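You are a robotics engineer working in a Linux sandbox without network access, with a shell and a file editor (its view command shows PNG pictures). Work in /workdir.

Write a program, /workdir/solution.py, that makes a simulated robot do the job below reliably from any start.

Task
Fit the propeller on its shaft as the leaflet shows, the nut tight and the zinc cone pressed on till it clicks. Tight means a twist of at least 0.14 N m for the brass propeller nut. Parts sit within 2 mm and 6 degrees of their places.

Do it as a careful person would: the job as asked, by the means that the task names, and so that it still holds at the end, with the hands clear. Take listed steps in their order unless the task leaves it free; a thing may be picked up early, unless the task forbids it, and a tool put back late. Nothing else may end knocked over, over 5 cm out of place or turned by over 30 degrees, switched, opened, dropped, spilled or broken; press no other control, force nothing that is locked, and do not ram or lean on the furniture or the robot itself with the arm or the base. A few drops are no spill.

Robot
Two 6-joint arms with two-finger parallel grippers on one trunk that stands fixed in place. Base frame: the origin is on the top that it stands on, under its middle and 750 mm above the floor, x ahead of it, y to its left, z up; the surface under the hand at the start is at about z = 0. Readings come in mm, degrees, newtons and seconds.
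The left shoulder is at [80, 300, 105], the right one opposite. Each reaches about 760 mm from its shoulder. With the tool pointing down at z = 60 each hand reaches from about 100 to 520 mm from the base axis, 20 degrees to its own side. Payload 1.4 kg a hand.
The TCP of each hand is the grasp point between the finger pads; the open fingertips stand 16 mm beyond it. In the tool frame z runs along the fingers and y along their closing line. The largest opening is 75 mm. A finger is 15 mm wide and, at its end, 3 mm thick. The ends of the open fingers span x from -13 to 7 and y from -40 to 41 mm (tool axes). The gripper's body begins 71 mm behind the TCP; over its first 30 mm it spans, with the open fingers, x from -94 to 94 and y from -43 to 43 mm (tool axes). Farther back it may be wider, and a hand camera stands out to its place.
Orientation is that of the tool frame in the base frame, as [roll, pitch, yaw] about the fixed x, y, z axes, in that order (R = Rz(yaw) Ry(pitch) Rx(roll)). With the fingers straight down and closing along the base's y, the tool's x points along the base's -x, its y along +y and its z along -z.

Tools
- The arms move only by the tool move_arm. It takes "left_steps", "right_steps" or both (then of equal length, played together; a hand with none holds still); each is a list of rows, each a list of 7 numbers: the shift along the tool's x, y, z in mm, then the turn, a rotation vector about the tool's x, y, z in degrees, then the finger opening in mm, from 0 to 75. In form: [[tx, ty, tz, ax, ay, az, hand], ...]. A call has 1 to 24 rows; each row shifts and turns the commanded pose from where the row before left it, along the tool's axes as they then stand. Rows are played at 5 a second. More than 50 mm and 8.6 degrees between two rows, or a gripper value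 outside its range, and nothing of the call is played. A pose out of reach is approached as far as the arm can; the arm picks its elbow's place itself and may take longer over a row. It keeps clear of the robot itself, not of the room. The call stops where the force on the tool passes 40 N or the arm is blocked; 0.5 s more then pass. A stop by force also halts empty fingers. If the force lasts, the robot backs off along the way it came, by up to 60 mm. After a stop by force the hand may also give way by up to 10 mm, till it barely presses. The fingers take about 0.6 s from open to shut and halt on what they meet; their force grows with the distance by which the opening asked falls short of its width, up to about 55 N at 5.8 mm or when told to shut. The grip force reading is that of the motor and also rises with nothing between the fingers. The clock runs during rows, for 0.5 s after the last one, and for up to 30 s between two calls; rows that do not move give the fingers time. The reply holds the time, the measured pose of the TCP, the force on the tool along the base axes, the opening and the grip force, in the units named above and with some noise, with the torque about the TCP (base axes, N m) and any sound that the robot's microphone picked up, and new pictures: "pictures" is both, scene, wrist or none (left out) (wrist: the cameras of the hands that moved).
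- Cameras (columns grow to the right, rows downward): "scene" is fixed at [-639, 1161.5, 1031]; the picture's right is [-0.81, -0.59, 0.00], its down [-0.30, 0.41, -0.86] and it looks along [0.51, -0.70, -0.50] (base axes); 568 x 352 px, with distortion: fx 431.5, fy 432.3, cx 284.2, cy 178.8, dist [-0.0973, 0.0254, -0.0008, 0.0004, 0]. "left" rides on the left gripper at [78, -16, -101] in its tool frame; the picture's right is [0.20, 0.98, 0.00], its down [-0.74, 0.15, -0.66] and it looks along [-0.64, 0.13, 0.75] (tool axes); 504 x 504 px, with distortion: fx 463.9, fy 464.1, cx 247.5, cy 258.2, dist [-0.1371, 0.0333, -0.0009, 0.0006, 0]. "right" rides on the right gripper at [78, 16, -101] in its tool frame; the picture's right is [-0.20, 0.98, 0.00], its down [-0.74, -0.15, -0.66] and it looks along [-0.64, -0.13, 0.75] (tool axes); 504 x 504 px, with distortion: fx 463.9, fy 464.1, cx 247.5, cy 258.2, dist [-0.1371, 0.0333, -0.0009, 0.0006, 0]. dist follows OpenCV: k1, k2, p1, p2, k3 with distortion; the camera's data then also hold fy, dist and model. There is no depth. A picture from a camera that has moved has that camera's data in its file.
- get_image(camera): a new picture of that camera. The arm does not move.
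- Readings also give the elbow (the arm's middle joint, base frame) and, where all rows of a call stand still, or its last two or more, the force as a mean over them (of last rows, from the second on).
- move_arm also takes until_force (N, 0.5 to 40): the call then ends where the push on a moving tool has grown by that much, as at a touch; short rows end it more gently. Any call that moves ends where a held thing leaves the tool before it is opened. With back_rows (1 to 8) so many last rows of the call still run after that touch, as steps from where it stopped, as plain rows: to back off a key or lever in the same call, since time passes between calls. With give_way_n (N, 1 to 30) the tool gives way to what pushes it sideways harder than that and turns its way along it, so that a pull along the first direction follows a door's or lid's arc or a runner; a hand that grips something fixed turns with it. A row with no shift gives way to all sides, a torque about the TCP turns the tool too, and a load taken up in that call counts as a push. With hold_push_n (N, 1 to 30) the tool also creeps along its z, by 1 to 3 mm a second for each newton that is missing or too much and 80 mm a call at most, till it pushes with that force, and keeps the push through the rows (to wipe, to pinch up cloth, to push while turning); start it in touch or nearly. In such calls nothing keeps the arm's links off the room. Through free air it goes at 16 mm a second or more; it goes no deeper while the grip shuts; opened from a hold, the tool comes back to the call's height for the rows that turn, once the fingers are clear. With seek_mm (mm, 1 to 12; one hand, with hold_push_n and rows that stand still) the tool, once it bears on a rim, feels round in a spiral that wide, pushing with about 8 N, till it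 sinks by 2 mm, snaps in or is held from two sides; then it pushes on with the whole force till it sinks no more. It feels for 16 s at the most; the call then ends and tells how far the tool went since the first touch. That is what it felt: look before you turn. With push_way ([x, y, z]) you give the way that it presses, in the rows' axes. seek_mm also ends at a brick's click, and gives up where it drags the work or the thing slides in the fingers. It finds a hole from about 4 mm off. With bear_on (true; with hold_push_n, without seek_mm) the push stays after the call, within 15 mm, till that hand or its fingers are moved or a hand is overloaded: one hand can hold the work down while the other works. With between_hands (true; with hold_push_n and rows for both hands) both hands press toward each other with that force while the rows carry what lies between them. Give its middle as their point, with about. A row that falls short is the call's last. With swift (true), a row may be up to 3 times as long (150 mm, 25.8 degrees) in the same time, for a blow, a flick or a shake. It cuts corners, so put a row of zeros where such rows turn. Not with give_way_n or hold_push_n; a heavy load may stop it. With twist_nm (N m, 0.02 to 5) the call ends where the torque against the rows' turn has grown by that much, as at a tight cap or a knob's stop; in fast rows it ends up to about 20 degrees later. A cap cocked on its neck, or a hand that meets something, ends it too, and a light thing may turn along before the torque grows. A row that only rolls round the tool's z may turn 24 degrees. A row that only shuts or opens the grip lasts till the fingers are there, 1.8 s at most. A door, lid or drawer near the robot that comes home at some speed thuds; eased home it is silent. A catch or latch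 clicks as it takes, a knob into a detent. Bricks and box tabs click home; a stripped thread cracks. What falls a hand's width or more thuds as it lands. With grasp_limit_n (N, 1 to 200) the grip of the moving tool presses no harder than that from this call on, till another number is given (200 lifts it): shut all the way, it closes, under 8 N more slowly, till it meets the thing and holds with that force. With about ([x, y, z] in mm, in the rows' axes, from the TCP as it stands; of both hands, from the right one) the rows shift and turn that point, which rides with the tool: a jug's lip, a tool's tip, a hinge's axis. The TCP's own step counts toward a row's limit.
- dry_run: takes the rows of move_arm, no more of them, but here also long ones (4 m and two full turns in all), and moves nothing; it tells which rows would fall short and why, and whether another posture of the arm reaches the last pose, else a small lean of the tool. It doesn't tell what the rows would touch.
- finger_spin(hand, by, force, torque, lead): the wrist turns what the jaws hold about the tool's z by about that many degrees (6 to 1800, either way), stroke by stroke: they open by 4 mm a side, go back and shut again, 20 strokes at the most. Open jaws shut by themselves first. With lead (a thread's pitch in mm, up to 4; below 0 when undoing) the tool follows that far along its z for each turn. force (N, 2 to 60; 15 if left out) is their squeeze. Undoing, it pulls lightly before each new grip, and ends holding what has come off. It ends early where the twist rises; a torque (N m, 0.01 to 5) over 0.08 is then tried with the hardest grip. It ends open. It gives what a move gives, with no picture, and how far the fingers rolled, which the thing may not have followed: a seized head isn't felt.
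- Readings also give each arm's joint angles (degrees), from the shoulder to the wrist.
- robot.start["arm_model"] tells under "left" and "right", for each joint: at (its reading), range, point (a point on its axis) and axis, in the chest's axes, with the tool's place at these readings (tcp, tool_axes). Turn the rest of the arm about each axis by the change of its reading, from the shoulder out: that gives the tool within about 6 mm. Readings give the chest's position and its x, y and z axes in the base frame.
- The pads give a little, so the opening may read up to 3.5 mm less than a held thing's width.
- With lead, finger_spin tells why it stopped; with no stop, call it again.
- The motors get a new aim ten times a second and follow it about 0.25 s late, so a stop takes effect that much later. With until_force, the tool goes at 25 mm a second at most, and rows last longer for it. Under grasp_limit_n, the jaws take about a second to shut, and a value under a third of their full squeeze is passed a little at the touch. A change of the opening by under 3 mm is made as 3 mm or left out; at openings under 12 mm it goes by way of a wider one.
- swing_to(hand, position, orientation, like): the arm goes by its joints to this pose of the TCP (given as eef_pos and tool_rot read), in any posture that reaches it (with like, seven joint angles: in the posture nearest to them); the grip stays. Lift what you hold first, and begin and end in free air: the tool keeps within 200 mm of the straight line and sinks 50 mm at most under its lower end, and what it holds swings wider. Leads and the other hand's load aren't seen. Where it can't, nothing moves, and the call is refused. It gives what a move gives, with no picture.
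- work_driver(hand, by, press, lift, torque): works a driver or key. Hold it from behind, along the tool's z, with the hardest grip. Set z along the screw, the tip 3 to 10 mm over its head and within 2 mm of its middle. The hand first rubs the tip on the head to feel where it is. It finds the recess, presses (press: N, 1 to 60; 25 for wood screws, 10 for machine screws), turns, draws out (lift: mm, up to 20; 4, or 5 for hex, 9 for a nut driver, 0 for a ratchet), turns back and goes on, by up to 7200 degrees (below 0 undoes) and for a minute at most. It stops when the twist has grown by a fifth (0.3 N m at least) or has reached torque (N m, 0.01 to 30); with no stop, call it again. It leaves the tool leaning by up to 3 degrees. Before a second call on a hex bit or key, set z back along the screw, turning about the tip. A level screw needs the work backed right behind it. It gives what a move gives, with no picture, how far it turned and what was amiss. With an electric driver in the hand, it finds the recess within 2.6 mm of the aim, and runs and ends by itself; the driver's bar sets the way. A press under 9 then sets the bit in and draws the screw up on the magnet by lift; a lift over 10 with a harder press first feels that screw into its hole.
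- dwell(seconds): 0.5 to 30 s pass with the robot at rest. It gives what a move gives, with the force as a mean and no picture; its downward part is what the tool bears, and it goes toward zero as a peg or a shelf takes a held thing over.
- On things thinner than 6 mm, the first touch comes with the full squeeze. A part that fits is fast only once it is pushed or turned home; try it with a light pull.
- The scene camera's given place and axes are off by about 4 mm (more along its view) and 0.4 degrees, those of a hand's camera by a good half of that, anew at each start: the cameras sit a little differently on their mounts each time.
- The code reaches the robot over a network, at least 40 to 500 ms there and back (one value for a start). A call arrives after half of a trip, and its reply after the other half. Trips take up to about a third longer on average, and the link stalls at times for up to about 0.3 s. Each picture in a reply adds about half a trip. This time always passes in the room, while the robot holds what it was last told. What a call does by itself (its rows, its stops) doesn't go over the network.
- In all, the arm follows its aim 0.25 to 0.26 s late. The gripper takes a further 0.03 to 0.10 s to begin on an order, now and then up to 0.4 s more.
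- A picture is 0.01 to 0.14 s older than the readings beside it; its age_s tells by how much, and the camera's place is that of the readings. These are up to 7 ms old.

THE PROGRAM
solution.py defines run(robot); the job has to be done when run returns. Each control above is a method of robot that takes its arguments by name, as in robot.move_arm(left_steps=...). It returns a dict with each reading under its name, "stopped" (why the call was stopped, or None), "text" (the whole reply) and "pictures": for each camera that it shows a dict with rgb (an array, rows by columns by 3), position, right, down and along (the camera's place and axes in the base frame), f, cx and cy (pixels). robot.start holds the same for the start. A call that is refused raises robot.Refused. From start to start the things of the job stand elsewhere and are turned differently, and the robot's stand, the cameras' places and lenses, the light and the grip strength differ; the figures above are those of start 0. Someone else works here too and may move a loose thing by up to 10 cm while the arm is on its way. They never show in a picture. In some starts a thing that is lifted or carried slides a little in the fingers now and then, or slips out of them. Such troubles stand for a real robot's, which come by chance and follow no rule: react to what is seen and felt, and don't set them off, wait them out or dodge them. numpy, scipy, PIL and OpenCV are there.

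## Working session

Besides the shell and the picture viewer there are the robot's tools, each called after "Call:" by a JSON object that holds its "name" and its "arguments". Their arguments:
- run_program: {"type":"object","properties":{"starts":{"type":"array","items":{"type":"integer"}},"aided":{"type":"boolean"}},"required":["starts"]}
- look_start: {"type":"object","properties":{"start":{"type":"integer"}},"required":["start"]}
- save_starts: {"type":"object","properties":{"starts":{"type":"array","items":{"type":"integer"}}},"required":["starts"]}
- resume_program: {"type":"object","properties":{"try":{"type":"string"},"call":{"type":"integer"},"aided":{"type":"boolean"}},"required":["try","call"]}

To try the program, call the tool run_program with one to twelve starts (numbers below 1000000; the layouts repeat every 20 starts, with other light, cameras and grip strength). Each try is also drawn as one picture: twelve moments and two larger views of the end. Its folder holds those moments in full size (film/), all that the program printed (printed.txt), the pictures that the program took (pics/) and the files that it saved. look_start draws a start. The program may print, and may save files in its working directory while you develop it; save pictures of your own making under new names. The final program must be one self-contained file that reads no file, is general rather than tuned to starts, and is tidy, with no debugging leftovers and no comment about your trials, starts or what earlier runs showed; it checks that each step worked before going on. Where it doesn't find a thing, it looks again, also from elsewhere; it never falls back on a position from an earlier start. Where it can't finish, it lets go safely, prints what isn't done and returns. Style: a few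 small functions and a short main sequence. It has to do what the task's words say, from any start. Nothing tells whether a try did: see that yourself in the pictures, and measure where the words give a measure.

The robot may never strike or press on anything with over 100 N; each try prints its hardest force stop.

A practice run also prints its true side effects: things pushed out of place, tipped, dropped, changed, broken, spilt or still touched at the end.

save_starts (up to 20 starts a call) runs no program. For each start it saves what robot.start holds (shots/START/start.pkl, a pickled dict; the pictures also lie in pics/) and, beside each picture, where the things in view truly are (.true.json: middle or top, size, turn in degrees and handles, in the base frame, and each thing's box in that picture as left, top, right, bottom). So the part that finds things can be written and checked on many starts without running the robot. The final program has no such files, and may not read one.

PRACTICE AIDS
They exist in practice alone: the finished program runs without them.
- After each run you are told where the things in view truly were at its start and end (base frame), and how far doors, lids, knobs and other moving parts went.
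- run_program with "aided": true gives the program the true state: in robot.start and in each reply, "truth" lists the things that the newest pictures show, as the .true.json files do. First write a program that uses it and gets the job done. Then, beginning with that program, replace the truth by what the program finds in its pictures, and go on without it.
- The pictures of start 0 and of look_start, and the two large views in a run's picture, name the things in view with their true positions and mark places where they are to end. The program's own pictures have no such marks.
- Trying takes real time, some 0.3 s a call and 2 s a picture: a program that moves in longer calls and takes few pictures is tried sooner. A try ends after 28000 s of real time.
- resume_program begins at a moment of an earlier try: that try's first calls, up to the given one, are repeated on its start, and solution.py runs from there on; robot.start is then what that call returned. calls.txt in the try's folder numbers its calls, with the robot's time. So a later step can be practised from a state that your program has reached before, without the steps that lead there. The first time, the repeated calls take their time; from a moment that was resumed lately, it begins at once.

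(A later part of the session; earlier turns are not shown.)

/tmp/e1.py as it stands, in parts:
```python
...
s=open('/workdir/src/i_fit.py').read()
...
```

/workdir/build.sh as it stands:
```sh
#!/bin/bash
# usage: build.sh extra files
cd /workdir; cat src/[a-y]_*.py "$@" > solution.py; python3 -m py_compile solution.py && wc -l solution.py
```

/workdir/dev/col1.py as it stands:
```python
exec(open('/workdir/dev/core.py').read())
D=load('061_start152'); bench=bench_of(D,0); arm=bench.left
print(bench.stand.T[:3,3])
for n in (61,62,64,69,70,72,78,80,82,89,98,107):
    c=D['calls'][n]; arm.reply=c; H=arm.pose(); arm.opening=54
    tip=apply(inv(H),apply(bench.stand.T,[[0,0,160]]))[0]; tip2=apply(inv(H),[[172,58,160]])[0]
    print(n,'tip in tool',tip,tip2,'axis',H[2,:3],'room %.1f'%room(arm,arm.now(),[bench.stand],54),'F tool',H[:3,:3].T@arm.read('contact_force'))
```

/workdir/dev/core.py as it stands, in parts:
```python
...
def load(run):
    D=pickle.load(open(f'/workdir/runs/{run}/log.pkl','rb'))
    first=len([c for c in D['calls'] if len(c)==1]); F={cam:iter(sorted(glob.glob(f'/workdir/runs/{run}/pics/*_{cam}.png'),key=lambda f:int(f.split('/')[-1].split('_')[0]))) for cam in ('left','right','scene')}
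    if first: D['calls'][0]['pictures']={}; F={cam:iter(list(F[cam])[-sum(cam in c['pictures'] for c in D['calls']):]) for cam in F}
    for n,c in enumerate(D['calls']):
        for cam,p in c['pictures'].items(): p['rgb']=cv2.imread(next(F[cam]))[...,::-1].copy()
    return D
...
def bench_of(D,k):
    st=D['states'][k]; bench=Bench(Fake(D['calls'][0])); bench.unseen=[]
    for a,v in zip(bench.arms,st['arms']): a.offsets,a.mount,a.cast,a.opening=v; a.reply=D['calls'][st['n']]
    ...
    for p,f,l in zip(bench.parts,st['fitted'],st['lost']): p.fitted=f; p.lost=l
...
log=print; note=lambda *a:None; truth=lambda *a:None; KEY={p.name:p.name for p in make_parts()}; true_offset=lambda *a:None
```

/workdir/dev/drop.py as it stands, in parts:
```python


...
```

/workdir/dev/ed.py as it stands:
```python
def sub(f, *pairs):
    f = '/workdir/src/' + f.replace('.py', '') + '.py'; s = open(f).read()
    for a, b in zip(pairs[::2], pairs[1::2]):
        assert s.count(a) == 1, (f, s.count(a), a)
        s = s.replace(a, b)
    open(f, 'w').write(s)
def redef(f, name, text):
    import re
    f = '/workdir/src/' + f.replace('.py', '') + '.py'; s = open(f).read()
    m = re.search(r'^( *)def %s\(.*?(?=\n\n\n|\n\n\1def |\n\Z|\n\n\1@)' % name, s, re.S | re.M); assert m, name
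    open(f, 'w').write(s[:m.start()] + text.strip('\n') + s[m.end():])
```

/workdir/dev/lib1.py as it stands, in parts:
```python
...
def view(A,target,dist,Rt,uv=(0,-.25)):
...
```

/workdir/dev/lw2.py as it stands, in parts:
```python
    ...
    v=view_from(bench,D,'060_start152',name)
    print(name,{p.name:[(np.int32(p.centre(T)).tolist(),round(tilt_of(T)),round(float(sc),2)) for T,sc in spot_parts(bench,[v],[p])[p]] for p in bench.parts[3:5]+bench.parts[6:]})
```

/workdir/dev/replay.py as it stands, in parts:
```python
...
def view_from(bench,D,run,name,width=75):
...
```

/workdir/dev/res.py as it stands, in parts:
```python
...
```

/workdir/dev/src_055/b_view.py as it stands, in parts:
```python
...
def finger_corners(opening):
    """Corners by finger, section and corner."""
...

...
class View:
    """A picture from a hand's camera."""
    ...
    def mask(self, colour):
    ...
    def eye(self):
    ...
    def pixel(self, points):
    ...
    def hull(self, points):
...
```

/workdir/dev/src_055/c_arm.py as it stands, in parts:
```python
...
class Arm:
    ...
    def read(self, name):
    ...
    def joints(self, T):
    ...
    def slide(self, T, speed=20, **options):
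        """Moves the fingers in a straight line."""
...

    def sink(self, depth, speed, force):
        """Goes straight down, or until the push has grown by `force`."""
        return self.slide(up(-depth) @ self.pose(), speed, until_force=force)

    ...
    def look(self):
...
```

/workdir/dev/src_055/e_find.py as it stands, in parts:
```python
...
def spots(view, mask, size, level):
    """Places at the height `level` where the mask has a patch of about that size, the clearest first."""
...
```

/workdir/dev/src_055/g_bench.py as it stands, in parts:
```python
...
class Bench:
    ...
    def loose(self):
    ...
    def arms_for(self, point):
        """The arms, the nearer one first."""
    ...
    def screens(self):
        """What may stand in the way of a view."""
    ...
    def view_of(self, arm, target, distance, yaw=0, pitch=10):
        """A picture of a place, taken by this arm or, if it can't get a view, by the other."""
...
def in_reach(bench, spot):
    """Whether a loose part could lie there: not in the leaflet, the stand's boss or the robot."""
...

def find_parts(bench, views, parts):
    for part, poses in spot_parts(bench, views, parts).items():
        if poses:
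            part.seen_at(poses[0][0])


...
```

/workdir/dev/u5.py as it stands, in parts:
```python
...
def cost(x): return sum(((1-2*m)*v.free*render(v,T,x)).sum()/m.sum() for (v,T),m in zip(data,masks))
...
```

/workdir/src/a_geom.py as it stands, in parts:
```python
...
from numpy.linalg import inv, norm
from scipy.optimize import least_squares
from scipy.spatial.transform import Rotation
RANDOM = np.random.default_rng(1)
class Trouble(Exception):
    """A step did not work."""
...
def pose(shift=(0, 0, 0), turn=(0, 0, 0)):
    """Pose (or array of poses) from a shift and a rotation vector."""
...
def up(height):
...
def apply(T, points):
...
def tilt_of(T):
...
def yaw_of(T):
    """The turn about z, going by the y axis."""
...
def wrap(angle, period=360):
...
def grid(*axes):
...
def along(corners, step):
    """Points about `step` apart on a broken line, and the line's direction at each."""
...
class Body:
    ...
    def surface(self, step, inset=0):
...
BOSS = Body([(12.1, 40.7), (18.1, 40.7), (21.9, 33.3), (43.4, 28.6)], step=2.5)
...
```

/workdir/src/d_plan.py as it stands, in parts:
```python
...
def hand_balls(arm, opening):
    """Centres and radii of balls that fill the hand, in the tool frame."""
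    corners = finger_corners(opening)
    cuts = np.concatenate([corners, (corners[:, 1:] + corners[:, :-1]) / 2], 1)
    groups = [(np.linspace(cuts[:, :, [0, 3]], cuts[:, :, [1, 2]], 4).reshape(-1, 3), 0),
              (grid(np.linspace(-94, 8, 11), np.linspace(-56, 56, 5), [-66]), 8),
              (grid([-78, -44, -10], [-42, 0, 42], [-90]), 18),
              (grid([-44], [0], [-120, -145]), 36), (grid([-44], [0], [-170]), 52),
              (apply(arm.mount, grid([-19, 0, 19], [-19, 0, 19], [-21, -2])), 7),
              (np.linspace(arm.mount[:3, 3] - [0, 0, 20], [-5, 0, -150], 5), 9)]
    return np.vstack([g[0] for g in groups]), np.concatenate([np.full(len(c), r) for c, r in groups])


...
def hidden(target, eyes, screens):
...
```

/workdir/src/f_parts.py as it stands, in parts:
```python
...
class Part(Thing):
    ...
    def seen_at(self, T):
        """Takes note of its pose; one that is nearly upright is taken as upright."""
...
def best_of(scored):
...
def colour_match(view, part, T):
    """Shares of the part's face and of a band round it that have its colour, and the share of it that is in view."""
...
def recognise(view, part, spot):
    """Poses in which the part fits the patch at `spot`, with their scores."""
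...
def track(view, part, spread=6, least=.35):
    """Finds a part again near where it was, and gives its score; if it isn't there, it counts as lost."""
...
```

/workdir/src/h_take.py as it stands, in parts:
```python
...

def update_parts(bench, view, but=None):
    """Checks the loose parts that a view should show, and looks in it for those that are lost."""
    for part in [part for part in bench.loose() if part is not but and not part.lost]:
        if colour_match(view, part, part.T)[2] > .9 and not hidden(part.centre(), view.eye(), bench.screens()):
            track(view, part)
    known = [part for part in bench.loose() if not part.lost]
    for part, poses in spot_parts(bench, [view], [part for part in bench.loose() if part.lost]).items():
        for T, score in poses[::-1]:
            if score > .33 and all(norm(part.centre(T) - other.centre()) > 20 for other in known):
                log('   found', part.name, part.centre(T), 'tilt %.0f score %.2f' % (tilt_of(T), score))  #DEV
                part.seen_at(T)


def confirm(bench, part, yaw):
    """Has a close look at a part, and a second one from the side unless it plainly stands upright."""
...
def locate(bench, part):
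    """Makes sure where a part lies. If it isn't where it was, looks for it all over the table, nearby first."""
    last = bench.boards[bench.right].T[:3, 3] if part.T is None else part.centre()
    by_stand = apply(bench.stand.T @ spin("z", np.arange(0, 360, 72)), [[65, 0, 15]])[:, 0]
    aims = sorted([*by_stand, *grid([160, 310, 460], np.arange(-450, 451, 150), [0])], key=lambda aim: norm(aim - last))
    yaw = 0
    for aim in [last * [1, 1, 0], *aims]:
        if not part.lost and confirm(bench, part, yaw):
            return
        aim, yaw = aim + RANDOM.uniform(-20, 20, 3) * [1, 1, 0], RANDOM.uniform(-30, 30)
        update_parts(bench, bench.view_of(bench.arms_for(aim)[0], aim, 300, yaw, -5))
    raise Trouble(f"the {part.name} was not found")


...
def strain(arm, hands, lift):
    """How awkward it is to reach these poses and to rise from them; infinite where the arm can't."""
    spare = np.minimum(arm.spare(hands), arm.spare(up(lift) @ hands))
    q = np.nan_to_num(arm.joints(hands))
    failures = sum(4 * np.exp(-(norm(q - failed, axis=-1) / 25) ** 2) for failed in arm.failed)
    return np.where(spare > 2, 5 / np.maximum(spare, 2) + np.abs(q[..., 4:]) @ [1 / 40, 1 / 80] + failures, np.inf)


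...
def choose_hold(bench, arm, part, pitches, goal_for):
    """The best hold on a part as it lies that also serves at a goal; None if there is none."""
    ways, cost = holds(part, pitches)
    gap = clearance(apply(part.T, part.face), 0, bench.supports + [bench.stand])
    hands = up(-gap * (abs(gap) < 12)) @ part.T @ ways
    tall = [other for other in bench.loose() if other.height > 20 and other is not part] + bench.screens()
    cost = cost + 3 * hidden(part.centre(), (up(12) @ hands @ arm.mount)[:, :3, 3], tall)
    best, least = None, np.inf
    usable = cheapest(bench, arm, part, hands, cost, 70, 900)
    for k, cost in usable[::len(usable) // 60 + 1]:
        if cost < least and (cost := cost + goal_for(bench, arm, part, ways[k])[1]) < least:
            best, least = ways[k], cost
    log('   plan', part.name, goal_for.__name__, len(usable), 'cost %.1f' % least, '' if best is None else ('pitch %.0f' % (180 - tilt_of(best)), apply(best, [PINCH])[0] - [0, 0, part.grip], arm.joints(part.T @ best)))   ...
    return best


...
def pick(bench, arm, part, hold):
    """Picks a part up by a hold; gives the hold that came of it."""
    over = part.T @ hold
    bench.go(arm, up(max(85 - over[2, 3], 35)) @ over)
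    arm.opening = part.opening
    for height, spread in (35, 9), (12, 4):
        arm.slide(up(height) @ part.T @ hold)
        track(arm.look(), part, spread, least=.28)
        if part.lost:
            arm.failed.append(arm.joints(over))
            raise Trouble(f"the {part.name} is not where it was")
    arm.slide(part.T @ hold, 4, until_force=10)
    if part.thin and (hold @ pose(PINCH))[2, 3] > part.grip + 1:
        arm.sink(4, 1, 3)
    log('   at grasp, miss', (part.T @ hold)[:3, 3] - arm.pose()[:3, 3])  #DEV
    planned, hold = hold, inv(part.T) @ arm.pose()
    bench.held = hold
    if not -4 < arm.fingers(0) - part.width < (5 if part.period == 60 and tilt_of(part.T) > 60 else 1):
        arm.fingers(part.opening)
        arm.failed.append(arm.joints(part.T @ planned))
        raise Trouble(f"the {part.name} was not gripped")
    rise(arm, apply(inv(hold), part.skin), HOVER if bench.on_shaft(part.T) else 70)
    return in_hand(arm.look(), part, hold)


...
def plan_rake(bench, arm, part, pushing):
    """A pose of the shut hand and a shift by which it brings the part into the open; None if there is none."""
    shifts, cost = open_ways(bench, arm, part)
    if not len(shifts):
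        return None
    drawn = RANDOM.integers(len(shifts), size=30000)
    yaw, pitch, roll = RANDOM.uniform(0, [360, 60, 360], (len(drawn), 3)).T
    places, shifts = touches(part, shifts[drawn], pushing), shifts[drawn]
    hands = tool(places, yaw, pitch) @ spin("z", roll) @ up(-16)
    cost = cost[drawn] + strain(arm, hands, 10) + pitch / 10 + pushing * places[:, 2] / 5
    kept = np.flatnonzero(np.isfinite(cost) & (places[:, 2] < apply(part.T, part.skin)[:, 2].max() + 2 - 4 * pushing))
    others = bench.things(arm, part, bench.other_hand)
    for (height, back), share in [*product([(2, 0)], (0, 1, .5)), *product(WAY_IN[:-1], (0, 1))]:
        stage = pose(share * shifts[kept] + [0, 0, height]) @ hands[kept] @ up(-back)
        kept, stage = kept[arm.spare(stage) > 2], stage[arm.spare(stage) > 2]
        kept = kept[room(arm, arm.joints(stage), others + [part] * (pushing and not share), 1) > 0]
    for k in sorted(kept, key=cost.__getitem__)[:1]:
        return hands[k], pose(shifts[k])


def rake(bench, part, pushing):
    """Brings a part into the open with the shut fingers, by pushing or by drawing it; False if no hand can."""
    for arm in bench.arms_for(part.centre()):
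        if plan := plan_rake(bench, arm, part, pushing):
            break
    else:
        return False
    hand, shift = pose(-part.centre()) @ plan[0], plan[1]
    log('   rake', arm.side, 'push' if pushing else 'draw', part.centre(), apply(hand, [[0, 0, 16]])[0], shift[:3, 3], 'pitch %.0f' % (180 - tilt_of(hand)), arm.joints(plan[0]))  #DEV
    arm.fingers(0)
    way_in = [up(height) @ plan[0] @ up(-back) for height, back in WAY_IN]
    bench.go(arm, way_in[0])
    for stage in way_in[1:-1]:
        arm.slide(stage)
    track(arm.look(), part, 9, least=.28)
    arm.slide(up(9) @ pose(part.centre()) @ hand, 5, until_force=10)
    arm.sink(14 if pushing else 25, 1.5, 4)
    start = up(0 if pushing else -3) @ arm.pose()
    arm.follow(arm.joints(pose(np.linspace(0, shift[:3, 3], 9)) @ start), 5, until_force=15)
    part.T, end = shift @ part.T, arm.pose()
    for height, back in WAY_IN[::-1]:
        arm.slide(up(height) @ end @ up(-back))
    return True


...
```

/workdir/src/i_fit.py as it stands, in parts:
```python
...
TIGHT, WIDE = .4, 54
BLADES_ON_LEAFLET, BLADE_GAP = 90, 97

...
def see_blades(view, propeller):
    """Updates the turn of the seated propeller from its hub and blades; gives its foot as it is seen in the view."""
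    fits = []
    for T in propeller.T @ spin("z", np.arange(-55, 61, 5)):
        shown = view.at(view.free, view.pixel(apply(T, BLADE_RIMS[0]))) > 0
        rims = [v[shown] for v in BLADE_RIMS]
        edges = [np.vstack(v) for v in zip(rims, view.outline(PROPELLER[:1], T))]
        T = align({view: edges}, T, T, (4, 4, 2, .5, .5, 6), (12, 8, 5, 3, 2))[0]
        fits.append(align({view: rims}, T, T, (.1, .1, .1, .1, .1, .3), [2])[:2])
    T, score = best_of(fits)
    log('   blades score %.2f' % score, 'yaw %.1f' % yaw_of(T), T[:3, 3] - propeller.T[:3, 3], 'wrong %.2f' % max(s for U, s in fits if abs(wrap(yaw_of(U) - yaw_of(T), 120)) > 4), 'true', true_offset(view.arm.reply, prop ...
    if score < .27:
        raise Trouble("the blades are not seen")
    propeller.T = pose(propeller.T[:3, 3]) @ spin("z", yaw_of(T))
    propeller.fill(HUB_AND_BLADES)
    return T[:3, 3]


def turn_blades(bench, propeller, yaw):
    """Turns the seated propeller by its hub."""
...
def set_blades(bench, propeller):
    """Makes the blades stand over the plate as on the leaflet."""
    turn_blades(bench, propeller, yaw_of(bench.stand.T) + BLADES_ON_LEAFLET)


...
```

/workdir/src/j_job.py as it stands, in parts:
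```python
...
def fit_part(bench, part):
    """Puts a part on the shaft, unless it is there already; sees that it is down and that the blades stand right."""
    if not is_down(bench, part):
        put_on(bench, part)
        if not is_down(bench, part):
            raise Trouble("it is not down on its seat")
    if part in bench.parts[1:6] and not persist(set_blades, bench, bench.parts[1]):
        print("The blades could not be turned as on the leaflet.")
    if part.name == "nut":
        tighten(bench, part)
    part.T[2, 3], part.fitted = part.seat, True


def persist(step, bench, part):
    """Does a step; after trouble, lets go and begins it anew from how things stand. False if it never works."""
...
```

```bash
cd /workdir; cat > dev/grey1.py <<'E'
exec(open('/workdir/dev/core.py').read())
import os
out=[]
for run in sys.argv[2:]:
    if not os.path.exists(f'/workdir/runs/{run}/log.pkl'): continue
    D=load(run); 
    if not D.get('states'): continue
    bench=bench_of(D,0); n0=D['states'][0]['n']
    TR={}
    for c in D['calls'][:n0+1]:
        for t in c.get('truth',[]): TR[t['name']]=t
    names={'spacer':'spacer','lock washer':'lock w','cone':'cone'}
    places={k:[t for n,t in TR.items() if v in n] for k,v in names.items()}
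    if not all(places.values()): print(run,'no truth'); continue
    greys=[p for p in bench.parts if p.name in names]
    cs=[c for c in D['calls'][:n0+1] if 'right' in c['pictures']][-6:]
    for vi,c in enumerate(cs):
        bench.right.reply=c; v=View(c['pictures']['right'],bench.right)
        for real,t in places.items():
            at=np.array(t[0]['centre'],float)
            if not v.at(v.free,v.pixel([at]))[0]: continue
            for p in greys:
                sp=[s for s in spots(v,v.mask('grey'),p.size,9+p.height/3)[:8] if norm(s[:2]-at[:2])<25]
                if not sp: continue
                T,sc=best_of(recognise(v,p,sp[0]))
                ins,outs,shown=colour_match(v,p,T)
                out.append((run,vi,real,t[0]['tilt'],p.name,sc,tilt_of(T),ins,outs,shown,norm(at-v.eye())))
pickle.dump(out,open(sys.argv[1],'wb'))
E
(python3 dev/grey1.py /tmp/g1.pkl 044_start12{0,1,2,3,4} 045_start12{5,6,7} & python3 dev/grey1.py /tmp/g2.pkl 045_start12{8,9} 048_start13{5,6,7,8,9} 061_start15{2,4} 059_start{1,7,12,17}; wait) 2>&1 | tail
cat > dev/grey2.py <<'E'
import pickle,numpy as np
R=pickle.load(open('/tmp/g1.pkl','rb'))+pickle.load(open('/tmp/g2.pkl','rb'))
for real in ('cone','lock washer','spacer'):
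    for m in ('cone','lock washer','spacer'):
        r=np.array([x[5:] for x in R if x[2]==real and x[4]==m and x[5]>.33]).reshape(-1,6)
        if len(r): print(real,'as',m,len(r),'score',np.percentile(r[:,0],[10,50,90,100]).round(2),'tilt',np.percentile(r[:,1],[10,50,90]).round(),'inside',np.percentile(r[:,2],[0,10,50,90,100]).round(2))
print({(x[2],round(x[3]/5)*5) for x in R})
E
python3 dev/grey2.py
```

```text
cone as cone 62 score [0.49 0.69 0.78 0.84] tilt [ 1.  4. 25.] inside [0.35 0.45 0.67 0.88 0.98]
cone as lock washer 3 score [0.57 0.63 0.64 0.64] tilt [29. 48. 49.] inside [1. 1. 1. 1. 1.]
cone as spacer 1 score [0.37 0.37 0.37 0.37] tilt [17. 17. 17.] inside [1. 1. 1. 1. 1.]
lock washer as cone 31 score [0.45 0.49 0.63 0.74] tilt [24. 28. 32.] inside [0.41 0.47 0.51 0.69 0.89]
lock washer as lock washer 33 score [0.49 0.68 0.72 0.75] tilt [ 1.  3. 12.] inside [0.46 0.57 0.74 0.96 1.  ]
lock washer as spacer 28 score [0.36 0.38 0.41 0.42] tilt [ 7. 14. 33.] inside [0.39 0.5  0.78 0.93 0.97]
spacer as cone 33 score [0.35 0.4  0.53 0.62] tilt [22. 27. 35.] inside [0.24 0.36 0.45 0.55 0.64]
spacer as lock washer 63 score [0.35 0.44 0.52 0.54] tilt [ 2. 16. 28.] inside [0.47 0.54 0.63 0.93 1.  ]
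spacer as spacer 68 score [0.45 0.64 0.69 0.76] tilt [ 1.  3. 29.] inside [0.51 0.59 0.69 0.79 1.  ]
{('lock washer', 0), ('spacer', 30), ('cone', 120), ('cone', 0), ('spacer', 0), ('spacer', 25), ('cone', 25)}
```

```bash
cd /workdir; rm -rf dev/src_060; cp -r src dev/src_060; cat > /tmp/e.py <<'E'
exec(open('/workdir/dev/ed.py').read())
sub('a_geom','from scipy.optimize import least_squares','from scipy.optimize import least_squares, linear_sum_assignment')
sub('d_plan','''              (grid(np.linspace(-94, 8, 11), np.linspace(-56, 56, 5), [-66]), 8),
''','''              (np.vstack([np.linspace([-88, y, -57], [-50, y, -45], 5) for y in roots]), 11),
              (grid(np.linspace(-94, 8, 11), np.linspace(-56, 56, 9), [-66]), 8),
''','''    corners = finger_corners(opening)
    cuts''','''    corners, roots = finger_corners(opening), (opening / 2 + 13, -opening / 2 - 13)
    cuts''','cuts[:, :, [1, 2]], 4)','cuts[:, :, [1, 2]], 6)')
sub('c_arm','''    def sink(self''','''    def creep(self, T):
        """Moves the fingers in a straight line close to things, and back again if they meet one."""
        start = self.pose()
        if not self.slide(T, 5, until_force=12):
            self.slide(start)
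            raise Trouble(f"the {self.side} hand met something")

    def sink(self''')
redef('g_bench','spot_parts','''
def spot_part(bench, view, part):
    """Poses in which a part fits the patches of its colour in a view, with their scores; near ones count more."""
    view.place()
    mask = view.mask(part.colour) * (1 - view.hull(apply(bench.stand.T, BOSS.surface(10))))
    patches = [spot for spot in spots(view, mask, part.size, 9 + part.height / 3)[:8] if in_reach(bench, spot)]
    fits = [best_of(recognise(view, part, spot)) for spot in patches]
    return [(T, score * (1.15 - norm(T[:3, 3] - view.eye()) / 1500)) for T, score in fits]
''')
redef('g_bench','find_parts','''
def find_parts(bench, views, parts, least=.25):
    """Looks for lost parts. As some look alike, the places found are shared out so that they fit best in all."""
    known = [part.centre() for part in bench.loose() if not part.lost]
    found = [((score - least) * (1 if tilt_of(T) < 12 else .7), k, T) for view in views for k, part in enumerate(parts)
             for T, score in spot_part(bench, view, part) if score > least]
    places, poses, merits = [], {}, np.zeros((len(parts), len(found)))
    for merit, k, T in sorted(found, key=lambda find: -find[0]):
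        centre = parts[k].centre(T)
        if all(norm(centre - other) > 20 for other in known):
            places.append(centre)
            place = np.argmax(norm(places - centre, axis=1) < 22)
            if (k, place) not in poses:
                poses[k, place], merits[k, place] = T, merit
    for k, place in zip(*linear_sum_assignment(merits, maximize=True)):
        if (k, place) in poses:
            log('   found', parts[k].name, parts[k].centre(poses[k, place]), 'tilt %.0f merit %.2f' % (tilt_of(poses[k, place]), merits[k, place]))  #DEV
            parts[k].seen_at(poses[k, place])
''')
redef('h_take','update_parts','''
def update_parts(bench, view, but=None):
    """Checks the loose parts that a view should show, and looks in it for those that are lost."""
    for part in [part for part in bench.loose() if part is not but and not part.lost]:
        if colour_match(view, part, part.T)[2] > .9 and not hidden(part.centre(), view.eye(), bench.screens()):
            track(view, part)
    find_parts(bench, [view], [part for part in bench.loose() if part.lost], .33)
''')
sub('h_take','''    yaw = 0
    for aim in [last * [1, 1, 0], *aims]:
        if not part.lost and confirm(bench, part, yaw):
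            return
        aim, yaw = aim + RANDOM.uniform(-20, 20, 3) * [1, 1, 0], RANDOM.uniform(-30, 30)
        update_parts(bench, bench.view_of(bench.arms_for(aim)[0], aim, 300, yaw, -5))
''','''    if not part.lost and confirm(bench, part, 0):
        return
    for aim in [last * [1, 1, 0], *aims]:
        aim, yaw = aim + RANDOM.uniform(-20, 20, 3) * [1, 1, 0], RANDOM.uniform(-30, 30)
        update_parts(bench, bench.view_of(bench.arms_for(aim)[0], aim, 300, yaw, -5))
        if not part.lost and confirm(bench, part, yaw):
            return
    for other in bench.loose():
        other.lost |= other.colour == part.colour
''','''    failures = sum(4 * np.exp(-(norm(q - failed, axis=-1) / 25) ** 2) for failed in arm.failed)
    return np.where(spare > 2, 5 / np.maximum(spare, 2) + np.abs(q[..., 4:]) @ [1 / 40, 1 / 80] + failures, np.inf)
''','''    return np.where(spare > 2, 5 / np.maximum(spare, 2) + np.abs(q[..., 4:]) @ [1 / 40, 1 / 80], np.inf)


def setbacks(arm, hands):
    """A cost for poses like those in which the arm has just failed; infinite after two failures there."""
    q = np.nan_to_num(arm.joints(hands))
    failures = sum(np.exp(-(norm(q - failed, axis=-1) / 25) ** 2) for failed in arm.failed)
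    return np.where(failures > 1.3, np.inf, 4 * failures)
''','''    cost = cost + 3 * hidden(part.centre(), (up(12) @ hands @ arm.mount)[:, :3, 3], tall)
''','''    cost = cost + setbacks(arm, hands) + 3 * hidden(part.centre(), (up(12) @ hands @ arm.mount)[:, :3, 3], tall)
''','''    arm.opening = part.opening
    for height, spread in (35, 9), (12, 4):
        arm.slide(up(height) @ part.T @ hold)
        track(arm.look(), part, spread, least=.28)
        if part.lost:
            arm.failed.append(arm.joints(over))
''','''    arm.opening = part.opening
    arm.failed.append(arm.joints(over))
    for height, spread in (35, 9), (12, 4):
        arm.creep(up(height) @ part.T @ hold)
        track(arm.look(), part, spread, least=.28)
        if part.lost:
''','''    planned, hold = hold, inv(part.T) @ arm.pose()
    bench.held = hold
''','''    hold = bench.held = inv(part.T) @ arm.pose()
''','''        arm.failed.append(arm.joints(part.T @ planned))
        raise Trouble(f"the {part.name} was not gripped")
''','''        raise Trouble(f"the {part.name} was not gripped")
    arm.failed.pop()
''','''cost = cost[drawn] + strain(arm, hands, 10) + pitch''','''cost = cost[drawn] + strain(arm, hands, 10) + setbacks(arm, hands) + pitch''',
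'''    for stage in way_in[1:-1]:
        arm.slide(stage)
''','''    arm.failed.append(arm.joints(plan[0]))
    for stage in way_in[1:-1]:
        arm.creep(stage)
    arm.failed.pop()
''')
sub('j_job','''    part.T[2, 3], part.fitted = part.seat, True
''','''    part.T[2, 3], part.fitted = part.seat, True
    for arm in bench.arms:
        arm.failed.clear()
''')
sub('i_fit','''    if score < .27:
''','''    if score < (.15 if abs(wrap(yaw_of(T) - yaw_of(propeller.T))) < 3 else .27):
''','BLADES_ON_LEAFLET, BLADE_GAP = 90, 97','BLADES_ON_LEAFLET, BLADE_GAP, NUT_DRAG = 90, 97, 1.5',
'''    """Makes the blades stand over the plate as on the leaflet."""
    turn_blades(bench, propeller, yaw_of(bench.stand.T) + BLADES_ON_LEAFLET)''',
'''    """Makes the blades stand over the plate as on the leaflet, less the little that the nut will take them along."""
    turn_blades(bench, propeller, yaw_of(bench.stand.T) + BLADES_ON_LEAFLET + NUT_DRAG)''')
E
python3 /tmp/e.py && python3 dev/col1.py; grep -n "spot_parts" -r src
```

```text
[178.55  55.73   0.  ]
61 tip in tool [-87.28 -42.21 -35.67] [-90.75 -47.84 -33.59] axis [-0.5  -0.01 -0.86] room 0.2 F tool [ 0.48  2.15 -0.77]
62 tip in tool [-91.18 -42.09 -44.87] [-94.65 -47.71 -42.78] axis [-0.52  0.   -0.86] room -3.3 F tool [  1.58   3.74 -14.04]
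64 tip in tool [-90.28 -41.27 -44.44] [-93.6  -46.96 -42.27] axis [-0.55  0.   -0.83] room -2.8 F tool [ 0.48  0.21 -8.7 ]
69 tip in tool [-87.21 -45.44 -29.84] [-90.33 -51.21 -27.61] axis [-0.57 -0.01 -0.82] room 4.8 F tool [-1.03  0.25  0.83]
70 tip in tool [-96.65 -45.42 -44.87] [-99.81 -51.17 -42.63] axis [-0.58 -0.   -0.82] room -1.7 F tool [-0.67  1.08 -3.45]
72 tip in tool [-94.09 -43.22 -44.81] [-96.76 -49.08 -42.25] axis [-0.66 -0.03 -0.75] room -3.8 F tool [-0.29  0.14 -5.46]
78 tip in tool [-97.46 -47.09 -43.52] [-100.5   -52.94  -41.39] axis [-0.57  0.   -0.82] room 0.2 F tool [-0.27  0.11 -0.91]
80 tip in tool [-97.46 -46.97 -47.62] [-100.12  -52.96  -45.36] axis [-0.63 -0.01 -0.77] room -1.8 F tool [  3.17   0.81 -33.39]
82 tip in tool [-94.88 -44.67 -45.15] [-97.44 -50.66 -42.78] axis [-0.65 -0.02 -0.76] room -3.0 F tool [ 0.37  2.59 -9.11]
89 tip in tool [-90.79 -40.19 -44.91] [-94.56 -45.55 -42.67] axis [-0.52  0.01 -0.86] room -3.1 F tool [  1.62   3.92 -16.37]
98 tip in tool [-90.4  -42.11 -45.25] [-94.11 -47.53 -43.04] axis [-0.52  0.   -0.86] room -3.2 F tool [  3.1    3.4  -19.85]
107 tip in tool [-92.1  -42.68 -45.54] [-95.76 -48.15 -43.39] axis [-0.51  0.   -0.86] room -4.2 F tool [  3.39   2.33 -17.8 ]
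```

```bash
cd /workdir; cat > dev/grey3.py <<'E'
exec(open('/workdir/dev/core.py').read())
log=lambda *a:None
K={'thrust washer':'thrust','sleeve':'sleeve','spacer':'spacer','lock washer':'lock w','nut':'propeller nut','cone':'cone','propeller':'white prop'}
for run in sys.argv[1:]:
    D=load(run); bench=bench_of(D,0); n0=D['states'][0]['n']; TR={}
    for c in D['calls'][:n0+1]:
        for t in c.get('truth',[]): TR[t['name']]=t
    views=[]
    for c in [c for c in D['calls'][:n0+1] if 'right' in c['pictures']][-6:]:
        bench.right.reply=c; views.append(View(c['pictures']['right'],bench.right))
    parts=[p for p in bench.parts if p.name!='propeller']; old=[p.centre() if p.T is not None else np.zeros(3) for p in parts]
    for p in parts: p.lost=True
    find_parts(bench,views,parts)
    tr=[np.array([t for n,t in TR.items() if K[p.name] in n][0]['centre']) for p in parts]
    print(run,'new',[None if p.lost else round(norm((p.centre()-t)[:2])) for p,t in zip(parts,tr)],'old',[round(norm((o-t)[:2])) for o,t in zip(old,tr)],flush=True)
E
(python3 dev/grey3.py 044_start12{0,1,2,3,4} 045_start12{5,6,7} 059_start{1,7} & python3 dev/grey3.py 045_start12{8,9} 048_start13{5,6,7,8,9} 061_start15{2,4} 059_start{12,17}; wait) 2>&1 | tail -24
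cat > /tmp/t.py <<'E'
exec(open('/workdir/dev/replay.py').read())
D=load('061_start152'); bench=bench_of(D,0)
views=[view_from(bench,D,'060_start152',n) for n in '041_right 043_right 046_right 048_right 051_right 053_right'.split()]
parts=[p for p in bench.parts if p.name!='propeller']
for p in parts: p.lost=True
find_parts(bench,views,parts)
E
python3 /tmp/t.py; python3 dev/res.py 061_start152,0,1,54,right
```

```text
044_start120 new [2, 4, 4, 5, 3, 6] old [2, 4, 4, 2, 3, 6]
045_start128 new [7, 6, 6, 8, 5, 50] old [7, 6, 6, 8, 5, 50]
045_start129 new [9, 8, 8, 6, 6, 12] old [9, 8, 8, 6, 6, 12]
044_start121 new [13, 14, 14, 16, 12, 14] old [13, 14, 14, 16, 12, 14]
048_start135 new [9, 9, 12, 3, 17, 13] old [9, 9, 12, 3, 17, 13]
044_start122 new [11, 9, 10, 10, 12, 12] old [11, 9, 10, 10, 12, 12]
048_start136 new [3, 6, 3, 4, 8, 4] old [3, 6, 3, 4, 8, 4]
044_start123 new [7, 20, 14, 9, 18, 14] old [7, 20, 14, 9, 18, 14]
044_start124 new [20, 10, 21, 11, 22, 16] old [20, 10, 21, 11, 22, 16]
048_start137 new [13, 9, 13, 9, 11, 13] old [13, 9, 311, 9, 11, 13]
048_start138 new [17, 17, 18, 21, 19, 19] old [511, 17, 18, 21, 19, 19]
045_start125 new [14, 10, 8, 11, 12, 13] old [14, 10, 8, 11, 12, 13]
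048_start139 new [6, 6, 9, 6, 8, 6] old [6, 6, 9, 6, 8, 6]
045_start126 new [12, 13, 12, 16, 11, 11] old [12, 13, 12, 98, 11, 195]
045_start127 new [18, 15, 21, 13, 20, 11] old [18, 15, 21, 13, 20, 11]
061_start152 new [15, 15, 19, 7, 9, 19] old [15, 15, 19, 7, 9, 19]
061_start154 new [8, 18, 10, 11, 9, 12] old [8, 18, 10, 11, 9, 12]
059_start1 new [14, 13, 13, 12, 11, 12] old [14, 13, 13, 12, 11, 12]
059_start7 new [21, 17, 21, 17, 19, 13] old [21, 17, 21, 17, 19, 13]
059_start12 new [14, 15, 19, 7, 8, 19] old [14, 15, 19, 257, 8, 234]
059_start17 new [8, 10, 11, 12, 10, 12] old [8, 10, 11, 195, 10, 73]
   found thrust washer [378.07 -97.93   7.4 ] tilt 1 merit 0.48
   found sleeve [ 358.73 -160.3    34.35] tilt 1 merit 0.43
   found spacer [ 273.1  -312.6     6.91] tilt 34 merit 0.23
   found lock washer [ 239.81 -111.      6.64] tilt 5 merit 0.41
   found nut [ 164.56 -144.35   15.81] tilt 0 merit 0.50
   found cone [ 380.17 -304.26   20.91] tilt 3 merit 0.35
1777 solution.py
061_start152 resume at call 54
```

Call:
{"name": "resume_program", "arguments": {"try": "061_start152", "call": 54, "aided": true}}

```text
start 152: the program ran to its end; ended at 201 s after 37 calls; force stops 0; side effects: none; picture: runs/063_start152/film.png
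truly, at the start (base frame, mm): propeller shaft stand middle [172.0, 58.0, 80.0], turned 101.0 degrees; brass thrust washer middle [377.0, -83.0, 14.0], turned -147.0 degrees; white propeller middle [340.0, 273.0, 37.0], turned -180.0 degrees; orange drive sleeve middle [365.0, -146.0, 36.0], turned -171.0 degrees; steel spacer middle [284.0, -299.0, 11.0], turned -36.0 degrees; dark lock washer middle [235.0, -105.0, 18.0], turned -90.0 degrees; brass propeller nut middle [169.0, -137.0, 15.0], turned -100.0 degrees; zinc nose cone middle [390.0, -288.0, 25.0], turned 90.0 degrees; propeller board middle [265.0, 325.0, 11.0], turned -90.0 degrees; hardware board middle [265.0, -175.0, 11.0], turned -90.0 degrees; propeller leaflet middle [535.0, 89.0, 133.0], turned -90.0 degrees; spark plug tester middle [395.0, -700.0, 68.0], turned -90.0 degrees
truly, at the end (base frame, mm): propeller shaft stand middle [172.0, 58.0, 80.0], turned 101.0 degrees; brass thrust washer middle [173.0, 58.0, 55.0], turned -136.0 degrees; white propeller middle [340.0, 273.0, 37.0], turned -180.0 degrees; steel spacer middle [284.0, -299.0, 11.0], turned -36.0 degrees; zinc nose cone middle [390.0, -288.0, 25.0], turned 90.0 degrees; propeller board middle [265.0, 325.0, 11.0], turned -90.0 degrees; hardware board middle [265.0, -175.0, 11.0], turned -90.0 degrees; plug tester hood middle [418.0, -700.0, 127.0], turned to -0.0 degrees (shut 0.0, open 100.0); spark plug tester middle [395.0, -700.0, 68.0], turned -90.0 degrees; propeller leaflet middle [535.0, 89.0, 133.0], turned -90.0 degrees
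truly, parts that move: plug tester hood turns from 0 (shut) to 100 (open) degrees: -0 at the start, -0 to -0 on the way, -0 at the end
```

```bash
cd /workdir; cat runs/063_start152/printed.txt; grep -v '^  #' runs/063_start152/log.txt | cut -c1-170 | head -50; ./build.sh dev/rec.py dev/drop.py
```

```text
== thrust washer
   track sleeve [ 361.2 -153.7   36.2] tilt 0 score 0.70
   found thrust washer [250.6  43.2  14.9] tilt 1 merit 0.25
   track thrust washer [244.   47.8  16.4] tilt 2 score 0.79
   plan thrust washer seat_for 0 cost inf 
   plan thrust washer seat_for 33 cost 5.0 ('pitch 45', array([0., 0., 0.]), array([ 52.6,  15.3, 114.1,  24.1, -39.6, -54.1]))
   track thrust washer [245.4  42.8  17.7] tilt 1 score 0.56
   track thrust washer [244.5  43.7  17.7] tilt 1 score 0.58
   at grasp, miss [-1.3  0.6 -0.7]
   in hand thrust washer [ 0.1 -1.4 -0.1 -0.2 -1.1 -0.7] score 0.55
   in hand thrust washer [ 0.8  0.4 -1.6 -0.2  1.4  0.1] score 0.52
   shaft [ 0.9 -0.8 -0.3] score 0.67
   aim thrust washer [ -2.4  -1.7 176. ] yaw 70 true [ -1.   -1.  175.5] tilt 1 yaw -136.0
   in hand thrust washer [ 0.4  0.2 -0.6  0.1 -0.2  0. ] score 0.50
   shaft [ 1.1 -0.6  0.2] score 0.67
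   aim thrust washer [ -1.3  -1.2 174. ] yaw 70 true [  0.    0.  172.5] tilt 0 yaw -137.0
   over [0, 0] [ -0.6  -0.4 112.9] true [  2.    1.  162.5] tilt 0 yaw -136.0
   then [-0.3  0.3 -7.9] true [  2.    2.  151.5] tilt 0 yaw -136.0
   height 75.3 of 9.6 true [  2.    1.  124.5] tilt 0 yaw -136.0
   height 9.3 of 9.6 true [ 1.   0.  58.5] tilt 1 yaw -136.0
   shaft [ 1.1  0.2 -0.6] score 0.63
   on shaft thrust washer [ 0.   0.5 -3.   0.6 -0.1 -0.1] score 0.75 true [ 1.   0.  50.5] tilt 0 yaw -136.0
== DONE 4.394802583
1778 solution.py
```

Call:
{"name": "run_program", "arguments": {"starts": [2,9,14], "aided": true}}

```text
start 2: the program ran to its end; ended at 1579 s after 801 calls; force stops 0; side effects: prop cone was dropped, not set down; prop thrust was dropped, not set down; prop screw was dropped, not set down; picture: runs/064_start2/film.png
truly, at the start (base frame, mm): propeller shaft stand middle [203.0, -18.0, 80.0], turned -112.0 degrees; brass thrust washer middle [284.0, -173.0, 14.0], turned 11.0 degrees; white propeller middle [270.0, 219.0, 37.0], turned -90.0 degrees; orange drive sleeve middle [150.0, -169.0, 36.0], turned 59.0 degrees; steel spacer middle [254.0, -271.0, 13.0], turned 158.0 degrees; dark lock washer middle [232.0, -202.0, 18.0], turned -90.0 degrees; brass propeller nut middle [283.0, -353.0, 15.0], turned -128.0 degrees; zinc nose cone middle [319.0, -278.0, 25.0], turned -48.0 degrees; hardware board middle [262.0, -272.0, 11.0], turned -90.0 degrees; propeller board middle [266.0, 228.0, 11.0], turned -90.0 degrees; propeller leaflet middle [533.0, 62.0, 133.0], turned -92.0 degrees
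truly, at the end (base frame, mm): propeller shaft stand middle [203.0, -18.0, 80.0], turned -112.0 degrees; white propeller middle [194.0, -24.0, 87.0], turned -111.0 degrees; orange drive sleeve middle [203.0, -18.0, 97.0], turned 158.0 degrees; steel spacer middle [203.0, -18.0, 128.0], turned -115.0 degrees; dark lock washer middle [203.0, -19.0, 133.0], turned 166.0 degrees; brass propeller nut middle [203.0, -18.0, 140.0], turned 36.0 degrees; zinc nose cone middle [203.0, -18.0, 164.0], turned 65.0 degrees; hardware board middle [262.0, -272.0, 11.0], turned -90.0 degrees; propeller board middle [265.0, 228.0, 11.0], turned -90.0 degrees; used spark plug middle [210.0, -695.0, 45.0], turned -180.0 degrees; used spark plug middle [174.0, -695.0, 45.0], turned -180.0 degrees; spark plug block middle [174.0, -695.0, 15.0], turned -180.0 degrees
thrust washer: test drop
thrust washer: stopped in row 6 (right hand): the held thing left the tool; the commanded pose is now the measured one
propeller: test drop
sleeve: test drop
spacer: test drop
lock washer: test drop
nut: test drop
cone: test drop

start 9: the program ran to its end; ended at 1335 s after 608 calls; force stops 0; side effects: none; picture: runs/064_start9/film.png
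truly, at the start (base frame, mm): propeller shaft stand middle [173.0, -76.0, 80.0], turned -79.0 degrees; brass thrust washer middle [365.0, -406.0, 14.0], turned -141.0 degrees; white propeller middle [280.0, 164.0, 37.0], turned -91.0 degrees; orange drive sleeve middle [399.0, -326.0, 36.0], turned 104.0 degrees; steel spacer middle [332.0, -338.0, 13.0], turned 23.0 degrees; dark lock washer middle [242.0, -257.0, 18.0], turned -91.0 degrees; brass propeller nut middle [390.0, -204.0, 13.0], turned -41.0 degrees; zinc nose cone middle [309.0, -485.0, 14.0], turned -61.0 degrees; hardware board middle [271.0, -327.0, 11.0], turned -91.0 degrees; propeller board middle [276.0, 173.0, 11.0], turned -91.0 degrees; propeller leaflet middle [535.0, -75.0, 133.0], turned -90.0 degrees
truly, at the end (base frame, mm): propeller shaft stand middle [173.0, -76.0, 80.0], turned -79.0 degrees; white propeller middle [168.0, -86.0, 87.0], turned -78.0 degrees; orange drive sleeve middle [173.0, -76.0, 98.0], turned -168.0 degrees; dark lock washer middle [242.0, -257.0, 18.0], turned -91.0 degrees; brass propeller nut middle [390.0, -204.0, 13.0], turned -41.0 degrees; zinc nose cone middle [309.0, -485.0, 14.0], turned -61.0 degrees; hardware board middle [271.0, -327.0, 11.0], turned -91.0 degrees; propeller board middle [276.0, 173.0, 11.0], turned -91.0 degrees; propeller leaflet middle [535.0, -75.0, 133.0], turned -90.0 degrees
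truly, parts that move: plug tester hood turns from 0 (shut) to 100 (open) degrees: -0 at the start, -0 to -0 on the way, -0 at the end; spark plug tester test key slides from 0 (shut) to 2 (open) mm: -0 at the start, -0 to -0 on the way, -0 at the end; trolling motor tiller turns from -35 (shut) to 35 (open) degrees: -35 at the start, -35 to -35 on the way, -35 at the end
thrust washer: test drop
propeller: test drop
sleeve: test drop
spacer: the spacer is not where it was
spacer: test drop
spacer: the spacer was not found
spacer: the spacer was not found
spacer: the spacer was not found
spacer: the spacer was not found
Stopped: the spacer could not be fitted. Not fitted: spacer, lock washer, nut, cone.

start 14: the program ran to its end; ended at 1904 s after 954 calls; force stops 0; side effects: prop cone was dropped, not set down; prop screw was dropped, not set down; prop thrust was dropped, not set down; picture: runs/064_start14/film.png
truly, at the start (base frame, mm): propeller shaft stand middle [300.0, -37.0, 80.0], turned -83.0 degrees; brass thrust washer middle [349.0, -188.0, 14.0], turned 5.0 degrees; white propeller middle [319.0, 216.0, 37.0], turned -90.0 degrees; orange drive sleeve middle [503.0, -396.0, 16.0], turned 159.0 degrees; steel spacer middle [442.0, -155.0, 10.0], turned -52.0 degrees; dark lock washer middle [285.0, -205.0, 18.0], turned -90.0 degrees; brass propeller nut middle [451.0, -290.0, 12.0], turned 147.0 degrees; zinc nose cone middle [301.0, -391.0, 25.0], turned 149.0 degrees; hardware board middle [315.0, -275.0, 11.0], turned -90.0 degrees; propeller board middle [315.0, 225.0, 11.0], turned -90.0 degrees; propeller leaflet middle [589.0, -28.0, 133.0], turned -90.0 degrees; used spark plug middle [260.0, -695.0, 45.0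], turned -180.0 degrees; used spark plug middle [224.0, -695.0, 45.0], turned -180.0 degrees; spark plug block middle [224.0, -695.0, 15.0], turned -180.0 degrees
truly, at the end (base frame, mm): propeller shaft stand middle [300.0, -37.0, 80.0], turned -83.0 degrees; white propeller middle [296.0, -47.0, 87.0], turned -82.0 degrees; orange drive sleeve middle [300.0, -37.0, 97.0], turned -82.0 degrees; brass propeller nut middle [300.0, -37.0, 140.0], turned 101.0 degrees; zinc nose cone middle [300.0, -37.0, 164.0], turned 58.0 degrees; hardware board middle [315.0, -275.0, 11.0], turned -90.0 degrees; propeller board middle [314.0, 225.0, 11.0], turned -90.0 degrees; used spark plug middle [224.0, -695.0, 45.0], turned -180.0 degrees; used spark plug middle [260.0, -695.0, 45.0], turned -180.0 degrees; spark plug block middle [224.0, -695.0, 15.0], turned -180.0 degrees
truly, parts that move: plug tester hood turns from 0 (shut) to 100 (open) degrees: -0 at the start, -0 to -0 on the way, -0 at the end; trolling motor tiller turns from -35 (shut) to 35 (open) degrees: -35 at the start, -35 to -35 on the way, -35 at the end
thrust washer: test drop
propeller: test drop
sleeve: test drop
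spacer: test drop
lock washer: test drop
lock washer: the lock washer was not gripped
lock washer: stopped in row 5 (right hand): the held thing left the tool; the commanded pose is now the measured one
nut: test drop
cone: test drop
cone: the cone was not found
cone: the cone was not found
cone: the cone was not found
```

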